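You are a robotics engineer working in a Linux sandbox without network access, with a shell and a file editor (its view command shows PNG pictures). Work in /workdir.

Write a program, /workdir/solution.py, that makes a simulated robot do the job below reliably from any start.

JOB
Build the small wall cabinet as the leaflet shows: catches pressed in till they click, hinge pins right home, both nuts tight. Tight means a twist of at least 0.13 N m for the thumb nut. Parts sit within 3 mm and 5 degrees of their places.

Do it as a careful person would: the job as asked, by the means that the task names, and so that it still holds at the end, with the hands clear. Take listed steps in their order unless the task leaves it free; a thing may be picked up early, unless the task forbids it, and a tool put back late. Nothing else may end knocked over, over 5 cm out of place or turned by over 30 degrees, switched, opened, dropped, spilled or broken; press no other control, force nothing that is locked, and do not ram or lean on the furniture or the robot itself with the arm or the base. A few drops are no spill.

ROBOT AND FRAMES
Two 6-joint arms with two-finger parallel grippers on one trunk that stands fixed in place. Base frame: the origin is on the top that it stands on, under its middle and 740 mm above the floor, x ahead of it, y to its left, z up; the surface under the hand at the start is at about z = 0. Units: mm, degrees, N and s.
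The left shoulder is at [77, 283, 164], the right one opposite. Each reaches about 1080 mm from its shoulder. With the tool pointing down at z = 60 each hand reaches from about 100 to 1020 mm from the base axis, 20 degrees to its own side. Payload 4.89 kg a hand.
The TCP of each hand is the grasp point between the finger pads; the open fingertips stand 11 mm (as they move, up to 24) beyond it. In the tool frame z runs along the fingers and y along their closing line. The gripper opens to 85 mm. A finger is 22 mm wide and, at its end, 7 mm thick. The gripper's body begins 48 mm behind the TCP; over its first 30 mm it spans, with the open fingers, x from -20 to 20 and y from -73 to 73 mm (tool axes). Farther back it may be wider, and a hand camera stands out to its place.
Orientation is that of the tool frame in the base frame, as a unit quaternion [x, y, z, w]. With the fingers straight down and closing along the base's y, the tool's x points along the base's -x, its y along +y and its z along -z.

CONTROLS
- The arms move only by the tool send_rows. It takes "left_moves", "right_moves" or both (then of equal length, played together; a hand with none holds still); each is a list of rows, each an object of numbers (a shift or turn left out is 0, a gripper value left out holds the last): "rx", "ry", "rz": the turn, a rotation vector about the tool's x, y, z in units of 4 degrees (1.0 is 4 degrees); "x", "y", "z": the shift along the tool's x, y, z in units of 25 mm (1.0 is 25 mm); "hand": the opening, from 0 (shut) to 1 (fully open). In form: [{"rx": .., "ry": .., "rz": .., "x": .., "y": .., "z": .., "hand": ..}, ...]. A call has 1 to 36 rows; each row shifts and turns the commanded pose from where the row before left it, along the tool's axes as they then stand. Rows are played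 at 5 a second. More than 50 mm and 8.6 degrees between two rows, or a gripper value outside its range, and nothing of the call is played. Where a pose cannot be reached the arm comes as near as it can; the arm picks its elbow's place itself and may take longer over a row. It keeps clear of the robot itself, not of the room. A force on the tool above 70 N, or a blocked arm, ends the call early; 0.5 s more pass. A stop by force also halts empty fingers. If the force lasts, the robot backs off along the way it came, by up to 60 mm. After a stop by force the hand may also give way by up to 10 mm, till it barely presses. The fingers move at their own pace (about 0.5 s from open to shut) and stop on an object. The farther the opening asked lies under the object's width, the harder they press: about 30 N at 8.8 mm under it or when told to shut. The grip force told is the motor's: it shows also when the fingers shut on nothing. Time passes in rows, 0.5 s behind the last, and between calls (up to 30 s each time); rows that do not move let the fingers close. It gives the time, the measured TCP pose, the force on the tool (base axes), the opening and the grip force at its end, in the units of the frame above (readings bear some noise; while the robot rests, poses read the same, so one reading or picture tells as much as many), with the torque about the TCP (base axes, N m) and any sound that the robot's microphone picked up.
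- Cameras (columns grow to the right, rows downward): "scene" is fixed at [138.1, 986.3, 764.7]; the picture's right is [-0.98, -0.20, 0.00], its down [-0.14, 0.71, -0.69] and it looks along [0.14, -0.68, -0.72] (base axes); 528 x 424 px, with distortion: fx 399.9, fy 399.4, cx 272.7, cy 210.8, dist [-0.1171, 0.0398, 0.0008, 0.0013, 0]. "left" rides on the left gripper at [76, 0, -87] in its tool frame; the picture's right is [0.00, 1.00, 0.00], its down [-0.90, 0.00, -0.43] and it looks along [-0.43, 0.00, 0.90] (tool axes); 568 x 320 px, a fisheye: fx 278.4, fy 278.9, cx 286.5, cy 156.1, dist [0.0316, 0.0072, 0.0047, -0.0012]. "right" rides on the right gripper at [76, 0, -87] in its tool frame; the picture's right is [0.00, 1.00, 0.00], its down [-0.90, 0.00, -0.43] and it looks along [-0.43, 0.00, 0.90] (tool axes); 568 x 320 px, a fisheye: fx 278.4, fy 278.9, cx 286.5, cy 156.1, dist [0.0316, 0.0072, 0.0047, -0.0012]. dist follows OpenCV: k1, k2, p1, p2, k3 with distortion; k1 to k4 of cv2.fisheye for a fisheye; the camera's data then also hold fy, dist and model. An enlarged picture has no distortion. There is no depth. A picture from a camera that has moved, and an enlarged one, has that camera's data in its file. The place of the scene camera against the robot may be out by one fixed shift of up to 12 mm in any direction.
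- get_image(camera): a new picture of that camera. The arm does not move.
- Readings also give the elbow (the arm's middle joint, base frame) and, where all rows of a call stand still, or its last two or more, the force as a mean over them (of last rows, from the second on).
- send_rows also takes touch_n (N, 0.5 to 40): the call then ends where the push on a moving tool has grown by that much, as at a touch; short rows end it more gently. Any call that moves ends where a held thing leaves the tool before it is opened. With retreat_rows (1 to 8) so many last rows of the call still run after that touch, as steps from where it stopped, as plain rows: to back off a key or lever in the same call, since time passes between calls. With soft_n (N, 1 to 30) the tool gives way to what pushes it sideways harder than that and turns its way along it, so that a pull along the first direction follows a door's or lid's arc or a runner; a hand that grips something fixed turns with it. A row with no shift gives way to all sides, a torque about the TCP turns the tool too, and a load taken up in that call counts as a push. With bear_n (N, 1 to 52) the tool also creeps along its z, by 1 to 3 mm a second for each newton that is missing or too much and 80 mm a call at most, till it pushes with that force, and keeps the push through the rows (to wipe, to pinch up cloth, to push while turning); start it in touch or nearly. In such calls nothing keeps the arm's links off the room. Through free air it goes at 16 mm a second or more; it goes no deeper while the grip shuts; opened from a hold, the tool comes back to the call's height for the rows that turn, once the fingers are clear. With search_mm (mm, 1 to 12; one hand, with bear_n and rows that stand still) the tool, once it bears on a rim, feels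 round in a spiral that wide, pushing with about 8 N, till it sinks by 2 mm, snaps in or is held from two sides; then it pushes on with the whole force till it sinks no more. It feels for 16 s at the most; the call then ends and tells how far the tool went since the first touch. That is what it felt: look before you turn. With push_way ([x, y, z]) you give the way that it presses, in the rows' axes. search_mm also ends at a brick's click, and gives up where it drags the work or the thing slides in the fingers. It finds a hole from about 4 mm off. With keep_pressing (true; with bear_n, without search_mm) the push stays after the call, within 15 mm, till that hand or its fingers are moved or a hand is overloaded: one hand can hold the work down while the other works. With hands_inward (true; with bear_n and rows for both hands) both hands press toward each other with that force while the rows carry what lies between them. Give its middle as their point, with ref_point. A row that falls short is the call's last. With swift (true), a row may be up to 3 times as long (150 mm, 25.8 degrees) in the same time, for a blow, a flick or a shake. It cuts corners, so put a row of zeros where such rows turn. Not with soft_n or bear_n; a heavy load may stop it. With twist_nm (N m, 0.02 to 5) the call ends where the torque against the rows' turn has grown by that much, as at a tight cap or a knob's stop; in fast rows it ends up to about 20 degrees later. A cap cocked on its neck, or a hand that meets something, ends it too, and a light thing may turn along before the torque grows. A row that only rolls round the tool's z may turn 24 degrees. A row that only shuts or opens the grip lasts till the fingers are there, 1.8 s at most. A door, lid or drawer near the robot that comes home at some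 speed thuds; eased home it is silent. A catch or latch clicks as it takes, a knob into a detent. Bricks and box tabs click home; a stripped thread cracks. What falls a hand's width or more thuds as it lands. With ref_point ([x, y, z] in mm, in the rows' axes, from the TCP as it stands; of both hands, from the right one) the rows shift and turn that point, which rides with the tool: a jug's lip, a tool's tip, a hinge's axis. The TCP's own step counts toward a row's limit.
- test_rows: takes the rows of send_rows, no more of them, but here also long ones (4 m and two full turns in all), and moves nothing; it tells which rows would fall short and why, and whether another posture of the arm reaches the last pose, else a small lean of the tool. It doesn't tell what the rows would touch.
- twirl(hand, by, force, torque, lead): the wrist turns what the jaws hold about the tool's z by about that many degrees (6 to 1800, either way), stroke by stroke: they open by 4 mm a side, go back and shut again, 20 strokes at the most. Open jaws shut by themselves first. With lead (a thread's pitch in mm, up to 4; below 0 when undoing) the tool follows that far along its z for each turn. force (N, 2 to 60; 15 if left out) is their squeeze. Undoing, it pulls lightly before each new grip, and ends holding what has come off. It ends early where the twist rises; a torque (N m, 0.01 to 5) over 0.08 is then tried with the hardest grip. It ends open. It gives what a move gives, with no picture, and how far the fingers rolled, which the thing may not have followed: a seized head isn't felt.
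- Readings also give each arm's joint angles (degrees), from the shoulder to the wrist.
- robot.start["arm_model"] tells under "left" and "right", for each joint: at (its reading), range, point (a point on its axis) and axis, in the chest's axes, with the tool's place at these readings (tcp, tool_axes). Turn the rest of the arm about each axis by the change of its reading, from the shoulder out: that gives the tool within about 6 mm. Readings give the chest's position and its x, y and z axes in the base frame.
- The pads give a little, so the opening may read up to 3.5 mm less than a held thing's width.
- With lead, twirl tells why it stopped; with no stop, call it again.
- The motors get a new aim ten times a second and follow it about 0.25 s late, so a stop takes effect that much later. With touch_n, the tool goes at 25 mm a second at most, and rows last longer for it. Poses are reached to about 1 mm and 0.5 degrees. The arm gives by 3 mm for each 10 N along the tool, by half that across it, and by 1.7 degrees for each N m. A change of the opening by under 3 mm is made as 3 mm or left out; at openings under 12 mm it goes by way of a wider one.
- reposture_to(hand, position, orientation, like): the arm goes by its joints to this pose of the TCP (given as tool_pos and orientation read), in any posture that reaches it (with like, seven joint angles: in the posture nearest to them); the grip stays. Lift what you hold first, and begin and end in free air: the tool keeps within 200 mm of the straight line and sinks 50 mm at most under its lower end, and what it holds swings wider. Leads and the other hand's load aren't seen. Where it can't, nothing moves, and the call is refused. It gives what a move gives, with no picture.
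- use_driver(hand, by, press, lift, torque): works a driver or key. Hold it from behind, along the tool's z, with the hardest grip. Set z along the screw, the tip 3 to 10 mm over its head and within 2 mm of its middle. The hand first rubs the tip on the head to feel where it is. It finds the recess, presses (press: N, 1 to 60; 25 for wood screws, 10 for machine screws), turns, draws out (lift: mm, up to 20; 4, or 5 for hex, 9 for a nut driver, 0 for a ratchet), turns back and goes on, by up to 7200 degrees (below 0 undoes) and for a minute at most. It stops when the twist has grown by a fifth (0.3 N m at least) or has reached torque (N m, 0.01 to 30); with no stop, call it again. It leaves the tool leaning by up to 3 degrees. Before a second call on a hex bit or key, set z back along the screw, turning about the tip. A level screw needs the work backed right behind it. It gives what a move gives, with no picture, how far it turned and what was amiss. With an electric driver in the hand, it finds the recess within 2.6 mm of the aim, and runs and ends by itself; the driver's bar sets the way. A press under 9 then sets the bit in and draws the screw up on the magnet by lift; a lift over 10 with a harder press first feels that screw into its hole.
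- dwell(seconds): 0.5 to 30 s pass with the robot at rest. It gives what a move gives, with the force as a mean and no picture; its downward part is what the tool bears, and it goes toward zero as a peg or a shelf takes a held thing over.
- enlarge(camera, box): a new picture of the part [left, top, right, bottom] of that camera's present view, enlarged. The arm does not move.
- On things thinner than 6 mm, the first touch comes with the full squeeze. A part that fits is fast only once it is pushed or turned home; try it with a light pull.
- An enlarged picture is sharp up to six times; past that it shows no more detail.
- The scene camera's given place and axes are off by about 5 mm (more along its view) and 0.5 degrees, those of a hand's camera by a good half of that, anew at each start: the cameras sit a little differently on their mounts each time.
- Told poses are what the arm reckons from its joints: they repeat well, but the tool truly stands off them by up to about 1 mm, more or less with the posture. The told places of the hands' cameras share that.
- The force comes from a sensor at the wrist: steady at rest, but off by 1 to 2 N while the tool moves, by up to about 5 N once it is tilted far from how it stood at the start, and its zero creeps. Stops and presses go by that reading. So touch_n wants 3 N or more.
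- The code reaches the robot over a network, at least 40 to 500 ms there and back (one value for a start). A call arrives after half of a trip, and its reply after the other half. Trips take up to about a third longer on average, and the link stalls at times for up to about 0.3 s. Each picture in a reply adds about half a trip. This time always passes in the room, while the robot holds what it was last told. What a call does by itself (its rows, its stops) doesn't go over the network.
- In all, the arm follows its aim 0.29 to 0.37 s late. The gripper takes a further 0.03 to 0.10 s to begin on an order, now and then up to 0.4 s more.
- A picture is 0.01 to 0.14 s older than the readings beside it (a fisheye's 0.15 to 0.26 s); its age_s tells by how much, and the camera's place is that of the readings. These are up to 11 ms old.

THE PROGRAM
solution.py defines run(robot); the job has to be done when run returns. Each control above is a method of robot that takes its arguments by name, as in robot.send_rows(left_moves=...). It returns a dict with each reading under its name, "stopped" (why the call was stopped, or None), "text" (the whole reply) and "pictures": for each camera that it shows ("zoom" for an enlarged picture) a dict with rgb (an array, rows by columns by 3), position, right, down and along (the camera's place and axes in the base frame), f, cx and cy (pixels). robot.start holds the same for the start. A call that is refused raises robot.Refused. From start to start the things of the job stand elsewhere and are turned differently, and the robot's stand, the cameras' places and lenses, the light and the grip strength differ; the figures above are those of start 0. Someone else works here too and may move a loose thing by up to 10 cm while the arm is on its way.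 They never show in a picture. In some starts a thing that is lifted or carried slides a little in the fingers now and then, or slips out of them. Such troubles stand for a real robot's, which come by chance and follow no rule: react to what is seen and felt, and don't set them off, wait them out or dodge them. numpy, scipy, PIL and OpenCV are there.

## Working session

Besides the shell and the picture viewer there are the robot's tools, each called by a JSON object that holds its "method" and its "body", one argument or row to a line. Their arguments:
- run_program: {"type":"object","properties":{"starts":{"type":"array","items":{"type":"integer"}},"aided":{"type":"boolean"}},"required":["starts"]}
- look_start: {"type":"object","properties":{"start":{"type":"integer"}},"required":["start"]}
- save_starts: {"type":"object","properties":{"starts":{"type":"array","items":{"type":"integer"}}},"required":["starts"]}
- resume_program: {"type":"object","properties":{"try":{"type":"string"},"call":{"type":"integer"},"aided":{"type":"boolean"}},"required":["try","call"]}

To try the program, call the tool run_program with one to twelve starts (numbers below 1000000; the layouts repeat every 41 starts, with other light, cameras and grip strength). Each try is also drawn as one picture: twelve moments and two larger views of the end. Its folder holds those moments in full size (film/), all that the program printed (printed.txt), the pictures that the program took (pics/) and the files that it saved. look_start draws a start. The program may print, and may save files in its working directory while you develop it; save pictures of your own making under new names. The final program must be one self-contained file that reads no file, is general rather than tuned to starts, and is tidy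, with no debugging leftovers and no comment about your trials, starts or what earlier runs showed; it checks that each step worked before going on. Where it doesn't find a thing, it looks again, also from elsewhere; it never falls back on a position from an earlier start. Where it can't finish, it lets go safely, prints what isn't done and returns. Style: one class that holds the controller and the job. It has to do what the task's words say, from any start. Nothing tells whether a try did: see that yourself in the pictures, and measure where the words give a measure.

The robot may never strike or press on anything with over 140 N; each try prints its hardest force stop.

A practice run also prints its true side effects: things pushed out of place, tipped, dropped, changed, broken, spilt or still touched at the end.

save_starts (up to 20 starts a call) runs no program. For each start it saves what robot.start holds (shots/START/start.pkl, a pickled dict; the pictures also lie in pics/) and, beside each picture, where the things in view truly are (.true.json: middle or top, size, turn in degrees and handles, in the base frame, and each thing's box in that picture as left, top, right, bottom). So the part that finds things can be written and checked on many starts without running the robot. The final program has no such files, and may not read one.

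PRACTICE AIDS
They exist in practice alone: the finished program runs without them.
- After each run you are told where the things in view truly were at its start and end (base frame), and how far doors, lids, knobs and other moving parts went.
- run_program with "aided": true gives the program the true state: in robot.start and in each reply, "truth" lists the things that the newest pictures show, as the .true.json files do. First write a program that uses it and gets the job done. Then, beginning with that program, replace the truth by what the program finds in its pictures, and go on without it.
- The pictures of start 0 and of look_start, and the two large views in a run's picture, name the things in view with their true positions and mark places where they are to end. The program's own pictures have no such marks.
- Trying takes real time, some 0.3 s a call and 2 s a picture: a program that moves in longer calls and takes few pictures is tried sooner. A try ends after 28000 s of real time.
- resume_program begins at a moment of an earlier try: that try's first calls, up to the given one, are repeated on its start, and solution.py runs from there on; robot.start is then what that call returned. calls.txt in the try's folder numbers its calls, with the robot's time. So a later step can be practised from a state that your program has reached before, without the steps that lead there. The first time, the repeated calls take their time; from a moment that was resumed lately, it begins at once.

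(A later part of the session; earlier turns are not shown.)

```bash
cd /workdir && cat src/50_handle.py
```

```text
    # ------------------------------------------------------------------ taking and placing

    def ease(self, hand, T, width, thing, lift):
        """How well the hand can work at T on a thing, coming from `lift` behind; below 0 where it cannot."""
        behind = T @ shift(z=-lift)
        arms = [self.joints(hand, pose) for pose in (T, behind)]
        if None in arms:
            return -np.inf
        balls = np.vstack([balls_at(T, self.gripper_balls(width)), self.links(hand, T, 20)])
        room = self.clearance(balls, [thing]) + 1
        if room < 0 or (balls[:, 2] - balls[:, 3]).min() < -0.5:
            return -np.inf
        robot = -np.inf
        for heading in PARKING:
            other = self.parked(OTHER[hand], heading)
            robot = max(robot, min(self.robot_gap(hand, pose, width, other) for pose in (T, behind)))
            if robot > 35:
                break
        if robot < -8:
            return -np.inf
        sight = self.clearance(beads(at(behind, MOUNT[:3, 3]), at(T, (0, 0, 10)), 4, 30), [thing]) > 0
        tried = sum(np.exp(-norm((T - H)[:3, 3]) / 30 - min(norm(turn_between(T, H @ S)) for S in HALF_TURN) / 30)
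                    for other, H in self.hindered if other == hand)
        merit = 270 + 2 * min(room, 12) + 4 * min(robot, 10) + min(robot, 35) + 25 * sight + min(arms[0][0][2], 60) / 3 \
            + 3 * min(self.gap(balls, self.clutter), 10) - 80 * tried \
            - np.degrees(np.arccos(min(-T[2, 2], 1))) - max(abs(arms[0][0][5]) - 60, 0) / 12
        return max(merit, 1)

    def plans(self, thing, places, grasps):
        """The ways (merit, hand, grasp, width, turn) of taking a thing to one of the places, best first."""
        plans, lift = [], 50 + np.ptp(corners(thing.name)[:, 2])
        for hand in HANDS:
            for rank, (grasp, width) in enumerate(grasps):
                with self.imagine(thing, thing.pose, hand, inv(grasp)):
                    picks = [(self.ease(hand, thing.pose @ S @ grasp, width + SLACK, thing, 100), S)
                             for S in KINDS[thing.name].alike]
                    there = max(self.ease(hand, place @ grasp, width + 6, thing, lift) for place in places) \
                        if max(here for here, _ in picks) > 0 else -np.inf
                plans += [(here + there - rank, hand, grasp, width, S) for here, S in picks if here + there > 0]
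        return sorted(plans, key=lambda plan: -plan[0])

    def settle(self, hand, goal, back=(0, 0, 4), turns=True):
        """Aims the tool closely at a pose. Each move ends a little off at random, so the misses are averaged."""
        reply = self.move(hand, goal, step=15, touch_n=8, rest=3)
        if reply["stopped"] or "out of reach" in reply["text"]:
            self.hindered.append((hand, goal @ shift(z=20)))
            self.back_off(hand, 60)
            raise RuntimeError("the hand met something")
        for count in range(1, 7):
            T = self.pose(hand)
            turn = turn_between(T, goal) * turns
            askew = abs(turn[2]) > 0.15 or norm(turn) > 0.4
            end = shift(*(goal - T)[:3, 3] / count) @ T @ spin(turn * askew)
            if self.move(hand, shift(*back) @ end @ spin(UP * 1.2 * askew), end, rest=3)["stopped"]:
                raise RuntimeError("the hand met something")
            if count > 1 and not askew:
                return

    def true_up(self, hand, goal):
        """Lifts the tool a little and lowers it again till it stands just at a pose along its own x."""
        for count in range(1, 10):
            miss = (inv(self.pose(hand)) @ goal)[0, 3]
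            self.note("  true", round(miss, 2))
            if abs(miss) < 0.22:
                return
            end = self.pose(hand) @ shift(miss / count, 0, 0.9 * (-1) ** count)
            self.move(hand, shift(z=2.5) @ end, end, step=1.3, rest=2)

    def back_off(self, hand, distance):
        return self.move(hand, self.pose(hand) @ shift(z=-distance), step=30, rest=2)

    def lose(self, thing, pose):
        self.forget(thing)
        self.lost[part_of(thing.name)] = pose[:3, 3]

    def doubt(self, *things):
        """Forgets things, and trusts their places less when it looks for them anew."""
        self.mistaken += [(thing.name, thing.pose[:2, 3]) for thing in things]
        self.forget(*things)

    def check_load(self, hand):
        thing = self.held[hand]
        if thing is not None and self.width(hand) < thing.width - 4:
            self.held[hand] = None
            self.lose(thing, self.pose(hand) @ thing.in_hand)
            self.note("LOST", thing.name, self.pose(hand)[:3, 3])
            self.back_off(hand, np.clip(170 - self.pose(hand)[2, 3], 1, 90))
            raise RuntimeError("the " + thing.name + " slipped out of the fingers")

    def confirm(self, hand, thing):
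        """Measures a thing from close by, and looks round for it if it is not there."""
        if self.examine(hand, thing):
            return
        if thing.views:
            self.doubt(thing)
        elif thing.sought or not (self.go(hand, shift(z=110) @ self.pose(hand)) and self.examine(hand, thing, 120)):
            self.doubt(thing)
            self.lose(thing, thing.pose)
        thing.sought = True
        raise RuntimeError("the " + thing.name + " was not where it had been seen")

    def close_on(self, hand, goal, width, way):
        """Comes the last of the way to a grasp and shuts the fingers; True if they hold something of that width."""
        self.settle(hand, goal @ shift(z=-way))
        end = self.pose(hand) @ shift(z=way)
        for _ in range(2):
            self.move(hand, end, touch_n=6, step=5, rest=2)
            if at(inv(goal), self.pose(hand)[:3, 3])[2] > -3:
                self.grip(hand, 0)
                break
        self.note("  grip", self.width(hand), self.force(hand), at(inv(goal), self.pose(hand)[:3, 3]).round(2))
        return width - 2.3 < self.width(hand) < width + 1.5

    def take(self, hand, thing, grasp, width, turn):
        """Measures a thing from behind its grasp, grips it and lifts it."""
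        planned = thing.pose @ turn @ grasp
        self.confirm(hand, thing)
        goal = thing.pose @ turn @ grasp
        if norm((goal - planned)[:3, 3]) > 2 and self.ease(hand, goal, width + SLACK, thing, 100) < 0:
            raise RuntimeError("the " + thing.name + " has to be taken in another way")
        tips = at(goal, [(x, y, fingertip(width)) for x in (-11, 11) for y in (-width / 2, width / 2)])
        goal = shift(z=max(0.8 - tips[:, 2].min(), 0)) @ goal
        if not self.close_on(hand, goal, width, 28):
            self.grip(hand, width + SLACK)
            self.back_off(hand, 80)
            self.confirm(hand, thing)
            self.hindered.append((hand, goal))
            raise RuntimeError("the grip missed the " + thing.name)
        error = inv(self.pose(hand)) @ thing.pose @ turn @ grasp
        thing.in_hand = shift(error[0, 3], 0, error[2, 3]) @ spin((0, turn_between(np.eye(4), error)[1], 0)) @ inv(grasp)
        thing.width, thing.sought, self.held[hand] = min(width, self.width(hand) + 1), False, thing
        if thing.name in BOARDS and not thing.views:
            self.slots[thing.name] = thing.pose
        for heading in self.parkings(hand, [self.pose(hand) @ shift(z=-z) for z in (60, 104)])[:1]:
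            if self.robot_gap(hand, self.pose(hand) @ shift(z=-104)) < 12:
                self.park(OTHER[hand], heading)
        self.slide(hand, UP * 14, step=5)
        self.back_off(hand, 90)

    def pick(self, thing, plans):
        """Takes a thing by the first plan that the arm can follow; gives the hand, or None."""
        tried = []
        for _, hand, grasp, width, turn in plans:
            T = thing.pose @ turn @ grasp
            if len(tried) < 24 and not any(h == hand and np.allclose(T, H, atol=0.4) for h, H in tried):
                tried.append((hand, T))
                if self.go(hand, T @ shift(z=-100), [T], opening=width + SLACK):
                    self.note("pick", thing.name, hand, round(_), "lean", round(np.degrees(np.arccos(min(-T[2, 2], 1)))), "at", grasp[:3, 3].round())
                    self.take(hand, thing, grasp, width, turn)
                    return hand
                self.hindered.append((hand, T))
        return None

    def carry(self, hand, places, offset, **options):
        """Takes the held thing to `offset` beside the handiest of the places; gives its number, or None."""
        thing = self.held[hand]
        poses = [place @ inv(thing.in_hand) for place in places]
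        merits = [self.ease(hand, T, thing.width + 6, thing, 60) for T in poses]
        for i in np.argsort(merits)[::-1][:12]:
            if self.go(hand, shift(*offset) @ poses[i], [poses[i]], **options):
                return i
        return None

    def aim(self, hand, seat):
        """The tool's pose that has the held thing on a seat of the cabinet."""
        return self.cabinet.pose @ seat @ inv(self.held[hand].in_hand)

    def lower(self, hand, goal, force=5.0, beyond=2.0, step=5.0):
        """Goes down to a pose till it is felt; gives how far short of it the tool ended."""
        self.slide(hand, UP * (goal[2, 3] - beyond - self.pose(hand)[2, 3]), touch_n=force, step=step, rest=1)
        return self.pose(hand)[2, 3] - goal[2, 3]

    def feel_in(self, hand, force=8.0, reach=3.5, **options):
        return self.send(hand, [{}] * 2, bear_n=force, search_mm=reach, **options)

    def sway(self, hand, radius):
        """Rubs the held part round on what it rests on, so that it can drop into a gap close by."""
        start, steps = self.pose(hand), np.arange(1, 31)
        sizes = radius * np.sqrt(np.sin(np.pi * steps / 30).clip(0))
        self.move(hand, *(shift(size * np.cos(0.63 * i), size * np.sin(0.63 * i)) @ start @ spin(UP * 0.2 * size * np.sin(i))
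                          for i, size in zip(steps, sizes)), rest=3)

    def release(self, hand, seat=None, wider=9.0, back=80.0):
        thing, self.held[hand] = self.held[hand], None
        thing.seat = seat
        thing.pose = self.pose(hand) @ thing.in_hand if seat is None else self.cabinet.pose @ seat
        self.grip(hand, thing.width + wider)
        self.back_off(hand, back)

    def put_down(self, hand, places, turn=np.eye(4)):
        """Sets the held thing down on one of the places, where its axes are then reckoned with a turn."""
        thing = self.held[hand]
        chosen = self.carry(hand, places, UP * 55)
        if chosen is None:
            raise RuntimeError("no way to put the " + thing.name + " down")
        goal = places[chosen] @ inv(thing.in_hand)
        self.settle(hand, shift(z=32) @ goal)
        for force in (3.5, 5, 7):
            if self.lower(hand, goal, force, 1.0, 2.5) < 2.5:
                break
        self.note("  down", round(self.pose(hand)[2, 3] - goal[2, 3], 2))
        self.release(hand)
        thing.pose, thing.views = frame((*thing.pose[:2, 3], places[chosen][2, 3]), yaw_of(thing.pose @ turn)), []

    def set_aside(self, hand):
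        """Lays a small thing on the table, or a large one back where it was."""
        thing = self.held[hand]
        spots = [frame(spot + UP * min(KINDS[thing.name].heights), yaw) for spot in self.free_spots(thing)[:3]
                 for yaw in range(0, 360, 45)]
        self.put_down(hand, spots if spots and is_small(thing.name) else [thing.pose @ S for S in KINDS[thing.name].alike])

    def free_spots(self, thing):
        """Bare places on the table, roomy and central ones first."""
        points = self.bare_places
        rooms = [min(self.clearance(np.array([(x, y, z, 0) for z in (8, 60)]), [thing]),
                     norm(self.clutter[:, :2] - (x, y)).min(), 70) for x, y, _ in points]
        spots = []
        for i in np.argsort(0.12 * norm(points - (240, 0, 0)) - rooms):
            if rooms[i] > 25 and all(norm(points[i] - spot) > 55 for spot in spots):
                spots.append(points[i])
        return spots[:12]

    def halfway_places(self, thing, places):
        """For each free spot, the poses there from which one hand can take a thing to the places."""
        sort = KINDS[thing.name]
        for spot in self.free_spots(thing):
            options = []
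            for pose in [frame(spot + UP * min(sort.heights), yaw) for yaw in (range(0, 360, 30) if sort.turn else (0,))]:
                balls = balls_at(pose, filling(thing.name))
                if min(self.clearance(balls, [thing]), self.gap(balls, self.clutter), self.gap(balls, MAST)) > 12:
                    with self.imagine(thing, pose):
                        options += [(plan[0], pose) for plan in self.plans(thing, places, sort.grasps)[:1]]
            options.sort(key=lambda option: -option[0])
            yield [pose @ S for merit, pose in options[:6] if merit > options[0][0] - 60
                   for S in (sort.rolls if sort.turn else sort.alike[::3])]

    def shift_nearer(self, thing, places):
        """Moves a thing to a free spot from where one hand can take it to the places. False if no hand can."""
        sort, spots = KINDS[thing.name], self.halfway_places(thing, places)
        for count in (2, 4, 6):
            rests = [pose for poses in islice(spots, count) for pose in poses]
            hand = rests and self.pick(thing, self.plans(thing, rests, sort.grasps + list(sort.makeshift)))
            if hand:
                self.put_down(hand, rests)
                return True
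        return False

    @contextmanager
    def imagine(self, thing, pose, hand=None, in_hand=None):
        """Has a thing at a pose, or in a hand, for the time of planning."""
        truth = thing.pose, thing.in_hand, self.held
        thing.pose, thing.in_hand = pose, in_hand
        self.held = {h: thing if h == hand else self.held[h] for h in HANDS}
        yield
        thing.pose, thing.in_hand, self.held = truth

    def holder(self, name):
        return next((hand for hand in HANDS if self.held[hand] is not None and self.held[hand].name == name), None)

    def turn_over(self, name):
        """Gives a small part a quarter turn into this lie, with a leaning grip."""
        before = KINDS[name].before
        grasp, width = KINDS[before].grasps[0]
        tips = at(inv(LIE) @ grasp, [(x, 0, fingertip(width)) for x in (-11, 11)])
        height = max(min(KINDS[name].heights), 1 - tips[:, 2].min())
        places = [frame(spot + height * UP, yaw) @ inv(LIE) for spot in self.free_spots(None)[:4] for yaw in range(0, 360, 45)]
        hand = self.fetch(before, places)
        thing = self.held[hand]
        self.put_down(hand, places, LIE)
        thing.name = name

    def meetings(self, giver):
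        """Where the hands can meet (board's pose, other hand's grasp) to pass a board on, best first."""
        board, taker, meetings = self.held[giver], OTHER[giver], []
        self.held[giver] = None
        for y, yaw, roll in product((0, 120, -120), range(0, 360, 30), (45, -45)):
            pose = frame((340, y, 280), yaw) @ spin((roll, 0, 0))
            giving = pose @ inv(board.in_hand)
            for grasp in [S @ grasp for grasp, _ in KINDS[board.name].grasps[:5] for S in HALF_TURN if giving[2, 2] < -0.2]:
                room = min(self.robot_gap(giver, giving, other=pose @ grasp), self.robot_gap(taker, pose @ grasp, 45, giving))
                meetings.append((min(room, 12) - abs(grasp[0, 3]) / 6 - abs(y) / 100, pose, grasp))
        self.held[giver] = board
        return [meeting[1:] for meeting in sorted(meetings, key=lambda meeting: -meeting[0]) if meeting[0] > -25]

    def sight_board(self, taker, giver):
        """The pose of a board that may have swivelled in the giver's fingers, as the other hand sees it."""
        board = self.held[giver]
        pivot = shift(inv(board.in_hand)[0, 3])
        pose = self.pose(giver) @ board.in_hand @ pivot
        view = (self.shoot(taker, at(pose @ inv(pivot), corners(board.name, 25))), yellowness,
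                placed_at(inv(pivot), KINDS[board.name].outline))
        seen, share = max((self.fit([view], pose @ spin(UP * turn), (2, 2, 0, 0, 0, 3), hidden=False)
                           for turn in (0, 4, -4, 8, -8, 12, -12)), key=lambda fit: fit[1])
        self.note("  handed", round(share, 2), (inv(pose) @ seen)[:3, 3].round(2), turn_between(pose, seen).round(1))
        return (seen if share > 0.5 else pose) @ inv(pivot)

    def hand_over(self, giver):
        """Passes a board that is held across its width to the other hand, which takes it by its top."""
        board, taker = self.held[giver], OTHER[giver]
        for pose, grasp in self.meetings(giver)[:10]:
            if self.go(giver, pose @ inv(board.in_hand), **SLOWLY) \
                    and not self.travel(taker, pose @ grasp @ shift(z=-100), [pose @ grasp], opening=45):
                if self.close_on(taker, self.sight_board(taker, giver) @ grasp, 6.0, 32):
                    board.in_hand, board.width, self.held = inv(grasp), 6.0, {giver: None, taker: board}
                    self.grip(giver, 85)
                    self.back_off(giver, 90)
                    return
                self.grip(taker, 45)
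                self.back_off(taker, 100)
        raise RuntimeError("the " + part_of(board.name) + " could not be passed to the other hand")

    def right_board(self, name, places):
        """Gets a fallen board into a hand by its top: at once if it leans, else by way of the other hand."""
        board, = self.loose(KINDS[name].before)[:1]
        sort, slot = KINDS[board.name], self.slots.get(name, board.pose)
        if self.holder(board.name) or not self.pick(board, self.plans(board, [*places, slot], sort.grasps)):
            aloft = [frame((340, 0, 280), yaw) @ shift(*-board.pose[:3, 3]) @ board.pose for yaw in range(0, 360, 90)]
            giver = self.holder(board.name) or self.pick(board, self.plans(board, aloft, across(board)))
            if not giver:
                self.doubt(board)
                raise RuntimeError("no hand can take the " + board.name)
            self.hand_over(giver)
        board.name, board.pose = name, slot

    def fetch(self, name, places):
        """Gets a thing of this kind into a hand that can bring it to one of the places; gives that hand.

        What has dropped goes first, since it may be in the way.
        """
        if not self.holder(name):
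            self.locate(name)
            awry = self.loose(*lies_before(name))
            if awry and (not self.loose(name) or any(thing.views for thing in awry)):
                self.right_board(name, places) if name in BOARDS else self.turn_over(name)
        if self.holder(name):
            return self.holder(name)
        for relays_left in (2, 1, 0):
            choices = [(self.plans(thing, places, KINDS[name].grasps), thing) for thing in self.loose(name)]
            choices.sort(key=lambda choice: (not choice[1].views, -choice[0][0][0] if choice[0] else 0))
            for plans, thing in choices:
                hand = self.pick(thing, plans)
                if hand:
                    return hand
                if relays_left and thing.views and self.shift_nearer(thing, places):
                    break
            else:
                if not (relays_left and any(self.shift_nearer(thing, places) for thing in self.loose(name))):
                    break
        self.doubt(*self.loose(name))
        raise RuntimeError("no hand can bring the " + name)

    def bring(self, name, seat, offset, glance=None):
        """Fetches a part to `offset` (cabinet's axes) beside its seat and measures the cabinet from there.

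        Gives the hand and the seat, turned as the part is.
        """
        seats = [seat @ S @ R for S in KINDS[name].alike for R in KINDS[name].rolls]
        hand = self.fetch(name, [self.cabinet.pose @ T for T in seats])
        for _ in range(2):
            chosen = self.carry(hand, [self.cabinet.pose @ T for T in seats], self.cabinet.pose[:3, :3] @ offset)
            if chosen is None:
                self.hindered += [(hand, self.aim(hand, T)) for T in seats[:2]]
                self.set_aside(hand)
                raise RuntimeError("no way to the cabinet with the " + name)
            if (glance or self.glance)(hand):
                self.measure_held(hand)
                return hand, seats[chosen]
            self.look_for_cabinet(hand)
        raise RuntimeError("the cabinet could not be measured")

    def measure_held(self, hand):
        """Follows a thing that has slid in the fingers."""
        thing = self.held[hand]
        sort = KINDS[thing.name]
        if sort.gripped is None:
            return
        points = at(thing.in_hand, corners(thing.name, 5))
        points[:, 0] = np.maximum(points[:, 0], -18)
        picture = self.shoot(hand, at(self.pose(hand), points))
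        centre = shift(z=fingertip(thing.width) - 8)

        def outline(eye):
            edges = placed_at(inv(centre) @ thing.in_hand, sort.gripped)(eye)
            x, y = edges[:, 0], np.abs(edges[:, 1])
            return edges[(x > 13) | (x > -13) & (y < 4.5) & (thing.width > 11)]

        spread = (2, 0.5, 4, 0, 2, 0.5) if sort.turn else (0, 0.5, 4, 0, 0, 0)
        fits = [self.fit([(picture, sort.shade, outline)], picture["tool"] @ centre @ shift(z=slid), spread,
                         (2.5, 1.2, 0.7, 0.4), hidden=False) for slid in (0, 4, 8)]
        pose, share = max(fits, key=lambda fit: fit[1] - 0.02 * norm((fit[0] - picture["tool"] @ centre)[:3, 3]))
        change = inv(picture["tool"] @ centre) @ pose
        self.note("  held", thing.name, round(share, 2), change[:3, 3].round(1), turn_between(np.eye(4), change)[1:].round(1))
        if share > 0.75 and (norm(change[:3, 3]) > 2 or norm(turn_between(np.eye(4), change)) > 2):
            change[1, 3] = 0
            thing.in_hand = centre @ change @ inv(centre) @ thing.in_hand

    def measure_door(self, hand):
        """The door swivels, sags and slides on the stud that it is held by. Gives its pose."""
        door, self.held[hand] = self.held[hand], None
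        picture = self.shoot(hand, at(self.pose(hand), [(x, y, 26) for x in (-40, 190) for y in (-170, 170)]))
        self.held[hand] = door
        stud = shift(*at(inv(door.in_hand), (0, 0, 18)))
        known = picture["tool"] @ door.in_hand @ stud
        views = [(picture, lightness, placed_at(inv(stud), face_outline)),
                 (picture, lightness, placed_at(inv(stud) @ shift(-stud[0, 3], STUDS[0][1]), stud_outline))]
        fits = []
        for slid in (0, 5, 10):
            _, pose = self.scan(picture, lightness, placed_at(inv(stud), door_outline), known @ shift(z=-slid), 0.1,
                                np.arange(-20, 20.1), 1.5)[0]
            fits.append(self.fit(views, pose, (0.3, 0.3, 0.5, 0.6, 0.6, 2), (3, 1.5, 0.7, 0.4)))
            if fits[-1][1] > 0.85:
                break
        pose, share = max(fits, key=lambda fit: fit[1])
        change = inv(known) @ pose
        self.note("  held door", round(share, 2), change[:3, 3].round(2), turn_between(np.eye(4), change).round(2))
        if share < 0.65:
            raise RuntimeError("the door could not be measured in the hand")
        change[:2, 3] = 0
        door.in_hand = door.in_hand @ stud @ change @ inv(stud)
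        return self.pose(hand) @ door.in_hand

    def note(self, *words):
        pass
```

```bash
cd /workdir && cat src/30_vision.py src/35_fit.py src/40_find.py
```

```text
    # ------------------------------------------------------------------ pictures

    @staticmethod
    def camera_axes(picture):
        return Rotation.from_matrix(np.array([picture["right"], picture["down"], picture["along"]]).T).as_matrix()

    def shoot(self, hand, points, near=False):
        """An enlarged picture from a hand at rest that just holds these points."""
        seen = at(inv(self.pose(hand) @ self.mount[hand]), points)
        seen = seen[:, :2] / np.maximum(seen[:, 2:], 0.4 * norm(seen)[:, None])
        low, high = seen.min(0), seen.max(0)
        middle, half = (low + high) / 2, max((high - low).max() / 2, 0.17)
        ends = np.array([middle - (half, 0), middle + (half, 0)])
        lens = self.lens[hand]
        angle = np.arctan(norm(ends))
        angle = angle * (1 + np.polyval(np.r_[lens["dist"][::-1], 0], angle ** 2))
        pixels = (lens["cx"], lens["cy"]) + lens["f"] * angle[:, None] * unit(ends)
        rows, columns = lens["rgb"].shape[:2]
        row = int(np.clip(pixels[:, 1].mean(), 4, rows - 4))
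        box = [int(np.clip(pixels[0, 0], 0, columns - 60)), row - 4, int(np.clip(pixels[1, 0], 60, columns)), row + 4]
        picture = self.call("enlarge", camera=hand, box=box)["pictures"]["zoom"]
        tool = self.pose(hand)
        tool[:3, :3] = self.axes_fix @ self.camera_axes(picture) @ MOUNT[:3, :3].T
        picture = {"rgb": picture["rgb"].astype(np.float32), "f": picture["f"], "hand": hand, "tool": tool,
                   "centre": np.array([picture["cx"], picture["cy"]]), "width": self.width(hand)}
        picture["free"] = self.free_view(picture, near)
        return picture

    @staticmethod
    def ring(centre, radius, count=16):
        angles = np.linspace(0, 2 * np.pi, count, endpoint=False)
        return np.asarray(centre, float) + radius * np.c_[np.cos(angles), np.sin(angles), np.zeros(count)]


    def camera(self, picture):
        return picture["tool"] @ self.mount[picture["hand"]]

    @staticmethod
    def project(picture, points):
        """Pixels of points given in the camera's frame."""
        return picture["centre"] + picture["f"] * points[..., :2] / np.maximum(points[..., 2:], 1.0)

    def free_view(self, picture, near):
        """The mask of a picture's pixels that neither the robot nor its load hides; near things only the hands hide."""
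        hand = picture["hand"]
        balls = []
        for h, T in ((hand, picture["tool"]), (OTHER[hand], self.pose(OTHER[hand]))):
            arm = self.joints(h, T)
            balls += [self.hand_balls(h, T) + (0, 0, 0, 2.0 if h in self.calibrated else 6.0)]
            balls += [links + (0, 0, 0, 14.0) for links in (arm or ())[1:2 if h == hand else 4] if not near]
        balls = np.vstack(balls)
        centres = at(inv(self.camera(picture)), balls[:, :3])
        mask = np.ones(picture["rgb"].shape[:2], np.uint8)
        for centre, radius in zip(centres, balls[:, 3]):
            if centre[2] > radius + 4:
                across = unit(np.cross(centre, (1.0, 0.0, 0.0)))
                rim = at(np.c_[across, np.cross(unit(centre), across), centre, centre], self.ring((0, 0, 0), radius))
                cv2.fillConvexPoly(mask, self.project(picture, rim).clip(-4000, 4000).astype(np.int32), 0)
        mask[:4], mask[-4:], mask[:, :4], mask[:, -4:] = 0, 0, 0, 0
        return mask

    def in_sight(self, picture, points):
        """Which of the points (camera frame) the picture shows."""
        pixels = self.project(picture, points).clip(0, np.array(picture["free"].shape[::-1]) - 1).astype(int)
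        return (points[..., 2] > 10) & (picture["free"][pixels[..., 1], pixels[..., 0]] > 0)

    def flatten(self, picture, image, centre, cells, scale):
        """An image of the picture as a map of the level plane round a centre, and where that map holds."""
        steps = np.arange(-cells, cells + 1) * scale
        points = np.asarray(centre, float) + np.dstack([*np.meshgrid(steps, steps), np.zeros((len(steps),) * 2)])
        points = at(inv(self.camera(picture)), points)
        blur = 0.4 * scale * picture["f"] / max(self.camera(picture)[2, 3] - centre[2], 50.0)
        pixels = self.project(picture, points).astype(np.float32)
        flat = cv2.remap(cv2.GaussianBlur(image, (0, 0), blur), pixels[..., 0], pixels[..., 1], cv2.INTER_LINEAR,
                         None, cv2.BORDER_REPLICATE)
        return flat, self.in_sight(picture, points)

    @staticmethod
    def traced(edges, mapping):
        """Edges on a plane that `mapping` takes points to: places, directions and normals to the brighter side."""
        places = mapping(edges[:, :3])
        along = unit(mapping(edges[:, :3] + 0.1 * edges[:, 3:6]) - places)
        normals = along[:, ::-1] * (-1, 1)
        normals[((mapping(edges[:, :3] + 0.1 * edges[:, 6:]) - places) * normals).sum(1) < 0] *= -1
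        return places, along, normals

    def scan(self, picture, shade, outline, pose, radius, turns, scale, count=1):
        """The best places (score, pose) of an outline, shifted up to a radius from a pose and turned about z."""
        eye = self.camera(picture)[:3, 3]
        level = at(pose, outline(at(inv(pose), eye))[:, :3])[:, 2].mean()
        centre = np.r_[pose[:2, 3], level]
        poses = [shift(*centre) @ spin(UP * turn) @ shift(*-centre) @ pose for turn in turns]
        traces = [self.traced(moved(T, outline(at(inv(T), eye))),
                              lambda p: (eye + (p - eye) * (level - eye[2]) / (p[:, 2:] - eye[2]) - centre)[:, :2] / scale)
                  for T in poses]
        margin = int(max(np.abs(trace[0]).max() for trace in traces)) + 2
        cells = margin + int(radius / scale)
        flat, seen = self.flatten(picture, shade(picture["rgb"]), centre, cells, scale)
        flat = cv2.GaussianBlur(flat, (0, 0), 0.7)
        slope = np.array(np.gradient(flat)[::-1])
        maps = np.float32(np.r_[slope / (np.hypot(*slope) + 0.03 * np.abs(flat) + 1.0), [np.ones_like(flat)]] * seen)
        scores = []
        for places, _, normals in traces:
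            sums = []
            for layer, values in zip(maps, (*normals.T, 1.0)):
                template = np.zeros((2 * margin + 1,) * 2, np.float32)
                np.add.at(template, tuple(np.round(places[:, ::-1] + margin).astype(int).T), values)
                sums.append(cv2.matchTemplate(layer, template, cv2.TM_CCORR))
            scores.append((sums[0] + sums[1]) / (0.2 * len(places) + 0.8 * np.maximum(sums[2], 0.4 * len(places))))
        best, which = np.max(scores, 0), np.argmax(scores, 0)
        rows, columns = np.nonzero(best >= cv2.dilate(best, np.ones((2 * int(6 / scale) + 3,) * 2)))
        order = np.argsort(-best[rows, columns])[:count]
        return [(float(best[r, c]), shift(*(np.array([c, r]) - cells + margin) * scale) @ poses[which[r, c]])
                for r, c in zip(rows[order], columns[order])]

    def support(self, picture, name, pose, blur=1.2):
        """How well a picture's edges follow the outline of a thing at a pose, up to 1."""
        sort = KINDS[name]
        if (sort.shade, blur) not in picture:
            image = cv2.GaussianBlur(sort.shade(picture["rgb"]), (0, 0), blur)
            slope = np.dstack(np.gradient(image)[::-1])
            picture[sort.shade, blur] = slope / (norm(slope) + (0.025 * np.abs(image) + 0.9) / blur)[..., None]
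        T = inv(self.camera(picture)) @ pose
        edges = moved(T, sort.outline(inv(T)[:3, 3]))
        seen = edges[self.in_sight(picture, edges[:, :3])]
        pixels, _, normals = self.traced(seen, lambda points: self.project(picture, points))
        columns, rows = pixels.round().astype(int).T
        return (picture[sort.shade, blur][rows, columns] * normals).sum() / (
            0.2 * len(edges) + 0.8 * max(len(seen), 0.4 * len(edges)))

    def colours(self, picture, points):
        """The picture's colours at points of the base frame."""
        pixels = self.project(picture, at(inv(self.camera(picture)), points)).astype(np.float32)[None]
        return cv2.remap(picture["rgb"], pixels, None, cv2.INTER_LINEAR, None, cv2.BORDER_REPLICATE)[0]

    def match(self, picture, shade, edges, reach):
        """For edges in the camera's frame: the nearest like edges in the picture, their normals and contrasts."""
        pixels, along, normals = self.traced(edges, lambda points: self.project(picture, points))
        steps = np.arange(-np.ceil(reach) - 3, np.ceil(reach) + 3.1, 0.5)
        profile = 0
        for offset in (-1.5, 0, 1.5):
            grid = ((pixels + offset * along)[:, None] + normals[:, None] * steps[:, None]).astype(np.float32)
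            profile += cv2.remap(shade, grid[..., 0], grid[..., 1], cv2.INTER_LINEAR, None, cv2.BORDER_REPLICATE) / 3
        slope = 2 * gaussian_filter1d(profile, 1.6, axis=1, order=1)
        slope = np.where(edges[:, 6:].any(1)[:, None], slope, np.abs(slope))
        peaks = np.zeros(slope.shape, bool)
        peaks[:, 5:-5] = (slope[:, 5:-5] >= slope[:, 4:-6]) & (slope[:, 5:-5] > slope[:, 6:-4])
        merit = np.where(peaks, np.sqrt(np.maximum(slope, 0)) * np.exp(-0.5 * (steps / reach) ** 2), 0)
        best, rows = merit.argmax(1).clip(1, len(steps) - 2), np.arange(len(edges))
        a, b, c = (slope[rows, best + k] for k in (-1, 0, 1))
        offsets = steps[best] + (0.25 * (a - c) / np.minimum(a - 2 * b + c, -1e-6)).clip(-0.5, 0.5)
        return pixels + normals * offsets[:, None], normals, np.where(merit[rows, best] > 0, b, 0)

    def fit(self, views, pose, spread, reaches=(4.0, 2.0, 1.0, 0.5), hidden=True):
        """Moves a pose till its outlines lie on the edges of the pictures.

        A view is (picture, shade, outline). `spread` tells how far the pose may be off along and round its
        own axes, `reaches` how far (mm) each round looks. Gives the pose and the share of edges found.
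        """
        spread, values, share = np.asarray(spread, float), np.zeros(6), 0.0
        shades = [np.ascontiguousarray(shade(picture["rgb"]), np.float32) for picture, shade, _ in views]

        def placed(v):
            return pose @ shift(*v[:3] * spread[:3]) @ spin(v[3:] * spread[3:])

        for reach in reaches:
            pairs = []
            for (picture, _, outline), shade in zip(views, shades):
                to_camera = inv(self.camera(picture))
                T = to_camera @ placed(values)
                edges = outline(inv(T)[:3, 3])
                if hidden:
                    edges = edges[self.in_sight(picture, at(T, edges[:, :3]))]
                if len(edges) >= 4:
                    pixels = max(reach * picture["f"] / np.median(at(T, edges[:, :3])[:, 2]), 1.5)
                    found = self.match(picture, shade, moved(T, edges), pixels)
                    pairs.append((picture, to_camera, edges[:, :3], *found, np.full(len(edges), pixels)))
            if not pairs:
                return pose, 0.0
            contrast, width = (np.concatenate([pair[i] for pair in pairs]) for i in (5, 6))
            trust = np.minimum(contrast / (0.5 * np.percentile(contrast, 70) + 1e-6), 1) * (contrast > 1.0)

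            def misses(v):
                return np.concatenate([((self.project(picture, at(to_camera @ placed(v), points)) - aims) * normals)
                                       .sum(1) for picture, to_camera, points, aims, normals, _, _ in pairs])

            for softness in (1.0, 0.5, 0.3, 0.3):
                miss = misses(values)
                slopes = np.array([(misses(values + 1e-3 * e) - miss) / 1e-3 for e in np.eye(6)])
                weight = trust / (1 + (miss / (softness * width)) ** 2) ** 2 / np.maximum(width / 3, 1) ** 2
                values -= np.linalg.solve(slopes * weight @ slopes.T + np.eye(6), slopes @ (weight * miss) + values)
            share = np.mean((np.abs(misses(values)) < np.maximum(0.6 * width, 1.0)) & (contrast > 1.5))
        return placed(values), share

    # ------------------------------------------------------------------ finding things

    def add(self, name, pose):
        thing = SimpleNamespace(name=name, pose=pose, seat=None, in_hand=None, width=None, sought=False, views=[])
        self.things.append(thing)
        return thing

    def forget(self, *things):
        self.things = [other for other in self.things if not any(other is thing for thing in things)]

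    def loose(self, *names):
        return [thing for thing in self.things if thing.name in names and thing.seat is None]

    def fitted(self, name):
        return [thing for thing in self.things if thing.name == name and thing.seat is not None]

    def missing(self, name):
        """How many things of a kind have not been found."""
        return KINDS[name].count - sum(part_of(thing.name) == part_of(name) for thing in self.things)

    def set_cabinet(self, pose):
        self.cabinet.pose = pose
        for thing in self.things:
            if thing.seat is not None:
                thing.pose = pose @ thing.seat

    @staticmethod
    def covers(thing, points, margin):
        outline, places = corners(thing.name, margin), at(inv(thing.pose), points)
        return ((places > outline.min(0)) & (places < outline.max(0)))[..., :2].all(-1)

    def taken_up(self, name, pose, but=None):
        """Whether another known thing is at this place."""
        carriers = ("strip", "rack") if KINDS[name].boxes[0][1][0] > 50 else ("strip",)
        return any(self.covers(thing, pose[:3, 3], 14.0 if thing.name == name and not is_small(name) else 4.0)
                   for thing in self.things if thing is not but and thing.name not in carriers)

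    def spot(self, picture, name, pose, radius, turns=None, count=40):
        """The places (score, pose) round a pose where a picture shows a thing of this kind, best first."""
        sort = KINDS[name]
        turns = np.arange(0, max(sort.turn, 1), sort.step) if turns is None else turns
        scale = min(sort.scale, max(radius / 30, sort.scale / 2))
        return [(score, T) for score, T in self.scan(picture, sort.shade, sort.outline, pose, radius, turns, scale, count)
                if score > sort.least and (not sort.looks or sort.looks(lambda points: self.colours(picture, at(T, points))))]

    def heights(self, name, pose):
        """The heights at which a thing may rest at a place."""
        heights = KINDS[name].heights
        for carrier in self.loose("strip" if name in SMALL_PARTS + ("pin",) else "rack" if name == "rail" else None):
            return [max(heights) if self.covers(carrier, pose[:3, 3], 3.0) else min(heights)]
        return heights

    def along_sight(self, picture, name, pose, height):
        """A pose moved along the line of sight to rest at a height. Outside its cradle a pin lies on its head and tip."""
        sight = pose[:3, 3] - self.camera(picture)[:3, 3]
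        tilt = 4.45 if name == "pin" and abs(height - KINDS[name].heights[0]) > 2 else 0
        return frame(pose[:3, 3] + sight * (height - pose[2, 3]) / sight[2], yaw_of(pose)) @ spin((0, tilt, 0))

    def pick_out(self, name, pictures):
        """Adds the missing things of a kind where the pictures show them best and agree."""
        sort, found = KINDS[name], []
        for i, picture in enumerate(pictures if self.missing(name) else ()):
            for score, T in self.spot(picture, name, frame((*at(picture["tool"], (-20, 0, 0))[:2], sort.heights[0])), 330):
                score -= 0.12 * sum(other == name and norm(place - T[:2, 3]) < 20 for other, place in self.mistaken)
                if name in SMALL_PARTS:
                    score -= 0.4 * max(0.8 - self.openness(picture, T[:3, 3]), 0)
                if score > sort.least and 0 < T[0, 3] < 640 and norm(self.clutter[:, :2] - T[:2, 3]).min() > 12:
                    found += [(score - 0.005 * k, i, self.along_sight(picture, name, T, height))
                              for k, height in enumerate(self.heights(name, T))]
        if not found:
            return
        scores, sources, poses = (np.array(column) for column in zip(*found))
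        backing = (scores - sort.least) * np.exp(-(cdist(poses[:, :3, 3], poses[:, :3, 3]) / 12) ** 2)
        merits = scores + 0.25 * sum((backing * (sources == i)).max(1) * (sources != i) for i in set(sources))
        for k in np.argsort(-merits):
            if self.missing(name) and not self.taken_up(name, poses[k]):
                self.add(name, self.hinge_side(pictures[sources[k]], name, poses[k]) if name in ("cabinet", "door") else poses[k])

    def hinge_side(self, picture, name, pose):
        """The pose or its half turn, whichever has the knuckles where the picture shows them."""
        outline = knuckle_outline(((98, 112), (136, 150)), HINGE_Z) if name == "cabinet" else knuckle_outline(((113, 135),), 0.5)
        pose, _ = self.fit([(picture, lightness, KINDS[name].outline)], pose, (5, 5, 5, 0, 0, 2), (4, 2, 1))
        return max((pose @ S for S in HALF_TURN),
                   key=lambda T: self.scan(picture, lightness, outline, T, 4, (0,), 1.0)[0][0])

    def shows_table(self, picture, points):
        """Which of the points a picture shows at all, and which of them with the bare table behind."""
        if "hues" not in picture:
            rgb = cv2.GaussianBlur(picture["rgb"], (0, 0), 1.5)
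            hues = rgb / (rgb.sum(-1, keepdims=True) + 1)
            free = hues[picture["free"] > 0]
            green = free @ (-0.75, 1, -0.25)
            picture["hues"] = hues - np.median(free[green >= np.percentile(green, 75)], 0)
        shown = self.in_sight(picture, at(inv(self.camera(picture)), points))
        return shown, shown & (norm(self.colours(dict(picture, rgb=picture["hues"]), points)) < 0.035)

    def openness(self, picture, place):
        """The share of bare table or strip round a place."""
        around = self.ring(place * (1, 1, 0.5), 23, 24)
        shown, bare = self.shows_table(picture, around)
        for strip in self.loose("strip"):
            bare |= self.covers(strip, around, 8.0)
        return bare[shown].sum() / max(shown.sum(), 8)

    def map_table(self, pictures):
        """Notes the bare places on the table, and tall things that are not part of the job."""
        def against_table(points):
            return np.any([self.shows_table(picture, points) for picture in pictures], 0)

        points = np.array([(x, y, 0.0) for x in range(130, 560, 25) for y in range(-400, 420, 25)])
        self.bare_places = points[np.all([against_table(points + offset)[1] for offset in self.ring((0, 0, 0), 22, 8)], 0)]
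        xs, ys = np.meshgrid(np.arange(100, 640, 8.0), np.arange(-760, -150, 8.0))
        points = np.c_[xs.ravel(), ys.ravel(), np.full(xs.size, 65.0)]
        seen, bare = against_table(points)
        strange = seen & ~bare
        for thing in self.things:
            strange &= ~self.covers(thing, points, 25.0)
        strange = cv2.morphologyEx(strange.reshape(xs.shape).astype(np.uint8), cv2.MORPH_OPEN, np.ones((4, 4)))
        columns = points[strange.ravel() > 0]
        self.clutter = np.vstack([(0, 0, -1000, 0), *(np.c_[columns[:, :2], np.full((len(columns), 2), (z, 5))]
                                                      for z in (25, 45, 62, 80))])

    def add_fixtures(self, pictures):
        """The leaflet behind the cabinet, the rack under the boards and the strip under the pins."""
        if self.missing("leaflet"):
            far_side = at(self.cabinet.pose, corners("cabinet"))[:, 0].max()
            behind = frame((far_side + 30, self.cabinet.pose[1, 3], 0))
            leaflets = [entry for picture in pictures for entry in self.spot(picture, "leaflet", behind, 140, (-2, 0, 2))
                        if 0 < entry[1][0, 3] - far_side < 130]
            leaflet = self.add("leaflet", max(leaflets, key=lambda entry: entry[0])[1] if leaflets else shift(-15) @ behind)
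            self.wall = max(self.wall, leaflet.pose[0, 3] + 185)
        divider, rails = self.loose("divider"), self.loose("rail")
        if divider and rails:
            self.forget(*self.loose("rack"))
            side = np.sign(at(inv(divider[0].pose), rails[0].pose[:3, 3])[1])
            self.add("rack", divider[0].pose @ shift(0, side * 106, -35))
        pins = [thing.pose[:3, 3] for thing in self.loose("pin")]
        if len(pins) == 2 and abs(norm(pins[1] - pins[0]) - 322) < 25:
            self.forget(*self.loose("strip"))
            along = pins[1] - pins[0]
            self.add("strip", frame((*np.mean(pins, 0)[:2], 0), np.degrees(np.arctan2(along[1], along[0]))))

    def take_stock(self, pictures):
        """Notes where the parts that are not fitted yet lie."""
        self.forget(*[thing for thing in self.loose(*(SMALL_PARTS if self.calibrated else PARTS)) if not thing.views])
        self.clutter = self.clutter[:1]
        self.pick_out("cabinet", pictures)
        if self.missing("cabinet"):
            return
        self.cabinet, = self.loose("cabinet")
        for name in LARGE_PARTS:
            self.add_fixtures(pictures)
            self.pick_out(name, pictures)
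        self.add_fixtures(pictures)
        self.map_table(pictures)
        for name in SMALL_PARTS:
            self.pick_out(name, pictures)

    def survey(self):
        """Looks over the table, and from more places if something is missing. Gives the pictures."""
        pictures, aside = [], shift(*((0, 0), (-30, 50), (30, -50))[self.surveys % 3])
        self.surveys += 1
        for views in VIEWS:
            for hand, place, yaw in views:
                if self.go(hand, aside @ frame(place, yaw) @ DOWN, opening=85):
                    sight = at(self.pose(hand) @ MOUNT, [(-198, -270, 300), (198, 126, 300)])
                    pictures.append(self.shoot(hand, sight))
            self.take_stock(pictures)
            if len(self.mistaken) < 2 and not any(self.missing(name) for name in PARTS):
                break
        self.note("stock", [(t.name, *t.pose[:2, 3].round().tolist(), round(yaw_of(t.pose))) for t in self.things if t.seat is None])
        if self.cabinet is None:
            raise RuntimeError("the cabinet was not found")
        return pictures

    def refine(self, picture, name, pose):
        """Fits a thing that rests on a level surface to a picture."""
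        sort = KINDS[name]
        return self.fit([(picture, sort.shade, sort.fine or sort.outline)], pose,
                        (3, 3, 0.3 + 2 * sort.pitch, 0, sort.pitch, 5 * bool(sort.turn)), (2, 1, 0.5, 0.3))

    def examine(self, hand, thing, radius=14.0):
        """Measures a thing from where the hand is; False if it is not within the radius of its known place."""
        sort = KINDS[thing.name]
        picture = self.shoot(hand, at(thing.pose, corners(thing.name, radius + 6)), radius < 30)
        if thing.views:
            return self.examine_dropped(self.dim_door(picture, thing.name), thing)
        turns = np.arange(-3 * sort.step, 3.1 * sort.step, sort.step / 2) if sort.turn else (0,)
        if sort.turn and (sort.step > 15 or radius > 30):
            turns = np.arange(0, sort.turn, min(sort.step, 10))
        found = []
        for height in self.heights(thing.name, thing.pose):
            guess = self.along_sight(picture, thing.name, thing.pose, height)
            spots = [T for _, T in self.spot(picture, thing.name, guess, radius, turns, 5)
                     if not self.taken_up(thing.name, T, thing)]
            found += [self.refine(picture, thing.name, T) for T in spots[:1]]
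        self.note(thing.name, "examine", [(round(norm((T - thing.pose)[:2, 3]), 1), round(share, 2), T[:3, 3].round(1), round(yaw_of(T), 1), round(57.3 * T[2, 0], 1)) for T, share in found])
        if found:
            thing.pose = max(found, key=lambda fit: fit[1] - 0.04 * norm((fit[0] - thing.pose)[:2, 3]))[0]
        return bool(found)

    def find_cabinet(self, picture, radius=12.0):
        """Measures the cabinet in a picture; False if it is not within the radius of its known place."""
        shut = self.fitted("door")
        outline, offset = (panelled_outline, shut[0].seat) if shut else (cabinet_outline, np.eye(4))
        span = 5.0 if radius < 30 else 30.0
        gauged = picture["hand"] in self.calibrated
        score, pose = max((self.scan(picture, lightness, outline, shift(z=z) @ self.cabinet.pose @ offset, radius,
                                     np.arange(-span, span + 0.1), 1.5 if radius < 30 else 2.5)[0]
                           for z in ((0,) if gauged else (0, -8, 8))), key=lambda entry: entry[0])
        pose, share = self.fit([(picture, lightness, outline)], pose, (4, 4, 0.5 if gauged else 10, 0.05, 0.05, 2),
                               (2.5, 1.2, 0.6, 0.4))
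        if not gauged:
            pose[2, 3] = offset[2, 3]
        if shut:
            pose, _ = self.fit([(picture, lightness, face_outline)], pose, (0.3, 0.3, 0.3, 0, 0, 0.1), (1.0, 0.6, 0.4))
        pose = pose @ inv(offset)
        self.note("cabinet", round(score, 2), round(share, 2), pose[:3, 3].round(2), round(yaw_of(pose), 2))
        if share < 0.7 or score < 0.36:
            return False
        self.set_cabinet(frame(pose[:3, 3], yaw_of(pose)))
        return True

    def glance(self, hand):
        """Measures the cabinet from where the hand is."""
        picture = self.shoot(hand, at(self.cabinet.pose, corners("cabinet", 8))[1::2])
        return self.find_cabinet(picture)

    def sight_hinge(self, hand, side):
        """Measures the cabinet by the corner where a pin goes in; False if that is not near its known place."""
        middle, corner = shift(side * 124, HINGE_Y, HINGE_Z), corner_outline(side)
        pose = self.cabinet.pose @ middle
        picture = self.shoot(hand, at(pose, [(side * x, y, 0) for x in (-45, 85) for y in (-35, 90)]), True)
        score, pose = self.scan(picture, lightness, lambda eye: np.vstack([corner, barrel_outline(eye)]), pose, 18,
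                                np.arange(-6, 6.1), 1.0)[0]
        pose, share = self.fit([(picture, lightness, lambda eye: corner)], pose, (2, 2, 0, 0, 0, 1), (1.5, 0.8, 0.4))
        door = pose
        pose, ends = self.fit([(picture, lightness, barrel_ends)], pose, (1, 0, 0, 0, 0, 0), (1.5, 0.8, 0.4))
        self.note("  hinge", round(score, 2), round(share, 2), round(ends, 2), (inv(self.cabinet.pose @ middle) @ pose)[:2, 3].round(2), round(yaw_of(pose), 2), (inv(door) @ pose)[0, 3].round(2))
        if score > 0.45 and share > 0.7:
            self.set_cabinet(pose @ inv(middle))
        return score > 0.45 and share > 0.7

    def over_cabinet(self, hand, height, opening=None):
        """Takes the hand over the cabinet, the camera looking across it."""
        centre = self.cabinet.pose[:3, 3]
        yaw = (yaw_of(self.cabinet.pose) + 45) % 90 - 45
        towards = unit(np.array([60.0, 420.0 * SIDE[hand], 0.0]) - centre)
        return any(self.go(hand, frame(centre + nearer * towards, yaw) @ shift(-25, 0, height) @ DOWN, opening=opening)
                   for nearer in (0, 40, 80, 130))

    def look_for_cabinet(self, hand):
        for height, radius in ((250, 130), (340, 160)):
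            if self.over_cabinet(hand, height):
                picture = self.shoot(hand, at(self.cabinet.pose, corners("cabinet", height / 5)))
                if self.find_cabinet(picture) or self.find_cabinet(picture, radius):
                    return picture
        raise RuntimeError("the cabinet was not found")

    def calibrate(self, hand):
        """Finds how the camera sits on the hand: its tilt from the cabinet's rim, its place from the fingers."""
        high = self.look_for_cabinet(hand)
        rim, share = self.fit([(high, lightness, cabinet_outline)], self.cabinet.pose, (5, 5, 5, 1, 1, 1), (2, 1, 0.5, 0.5))
        if share > 0.8:
            turn = spin(high["tool"][:3, :3].T @ np.degrees(np.cross(rim[:3, 2], UP)))
            self.mount[hand] = shift(*MOUNT[:3, 3]) @ turn @ shift(*-MOUNT[:3, 3]) @ MOUNT
        views = []
        for opening in (24.0, 70.0):
            self.over_cabinet(hand, 150, opening)
            half, tip = self.width(hand) / 2 + 14, fingertip(self.width(hand))
            picture = self.shoot(hand, at(self.pose(hand), [(11, y, z) for y in (-half, half) for z in (tip + 12, tip - 20)]))
            picture["tool"] = np.eye(4)
            views.append((picture, lightness, lambda eye, width=picture["width"]: finger_outline(width)))
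        roughly = [self.fit(views[:1], shift(z=z), (6, 6, 0, 0, 0, 0), (7, 3, 1), hidden=False)[0] for z in (0, -7, 7)]
        fingers, share = max((self.fit(views, T, (4, 4, 4, 0, 0, 0.5), (3, 1.5, 0.6, 0.3), hidden=False) for T in roughly),
                             key=lambda fit: fit[1])
        self.mount[hand] = inv(fingers) @ self.mount[hand]
        self.note("mount", hand, round(share, 2), (self.mount[hand] - MOUNT)[:3, 3].round(2), turn_between(MOUNT, self.mount[hand]).round(2))
        self.calibrated.add(hand)
        self.find_cabinet(high)
```

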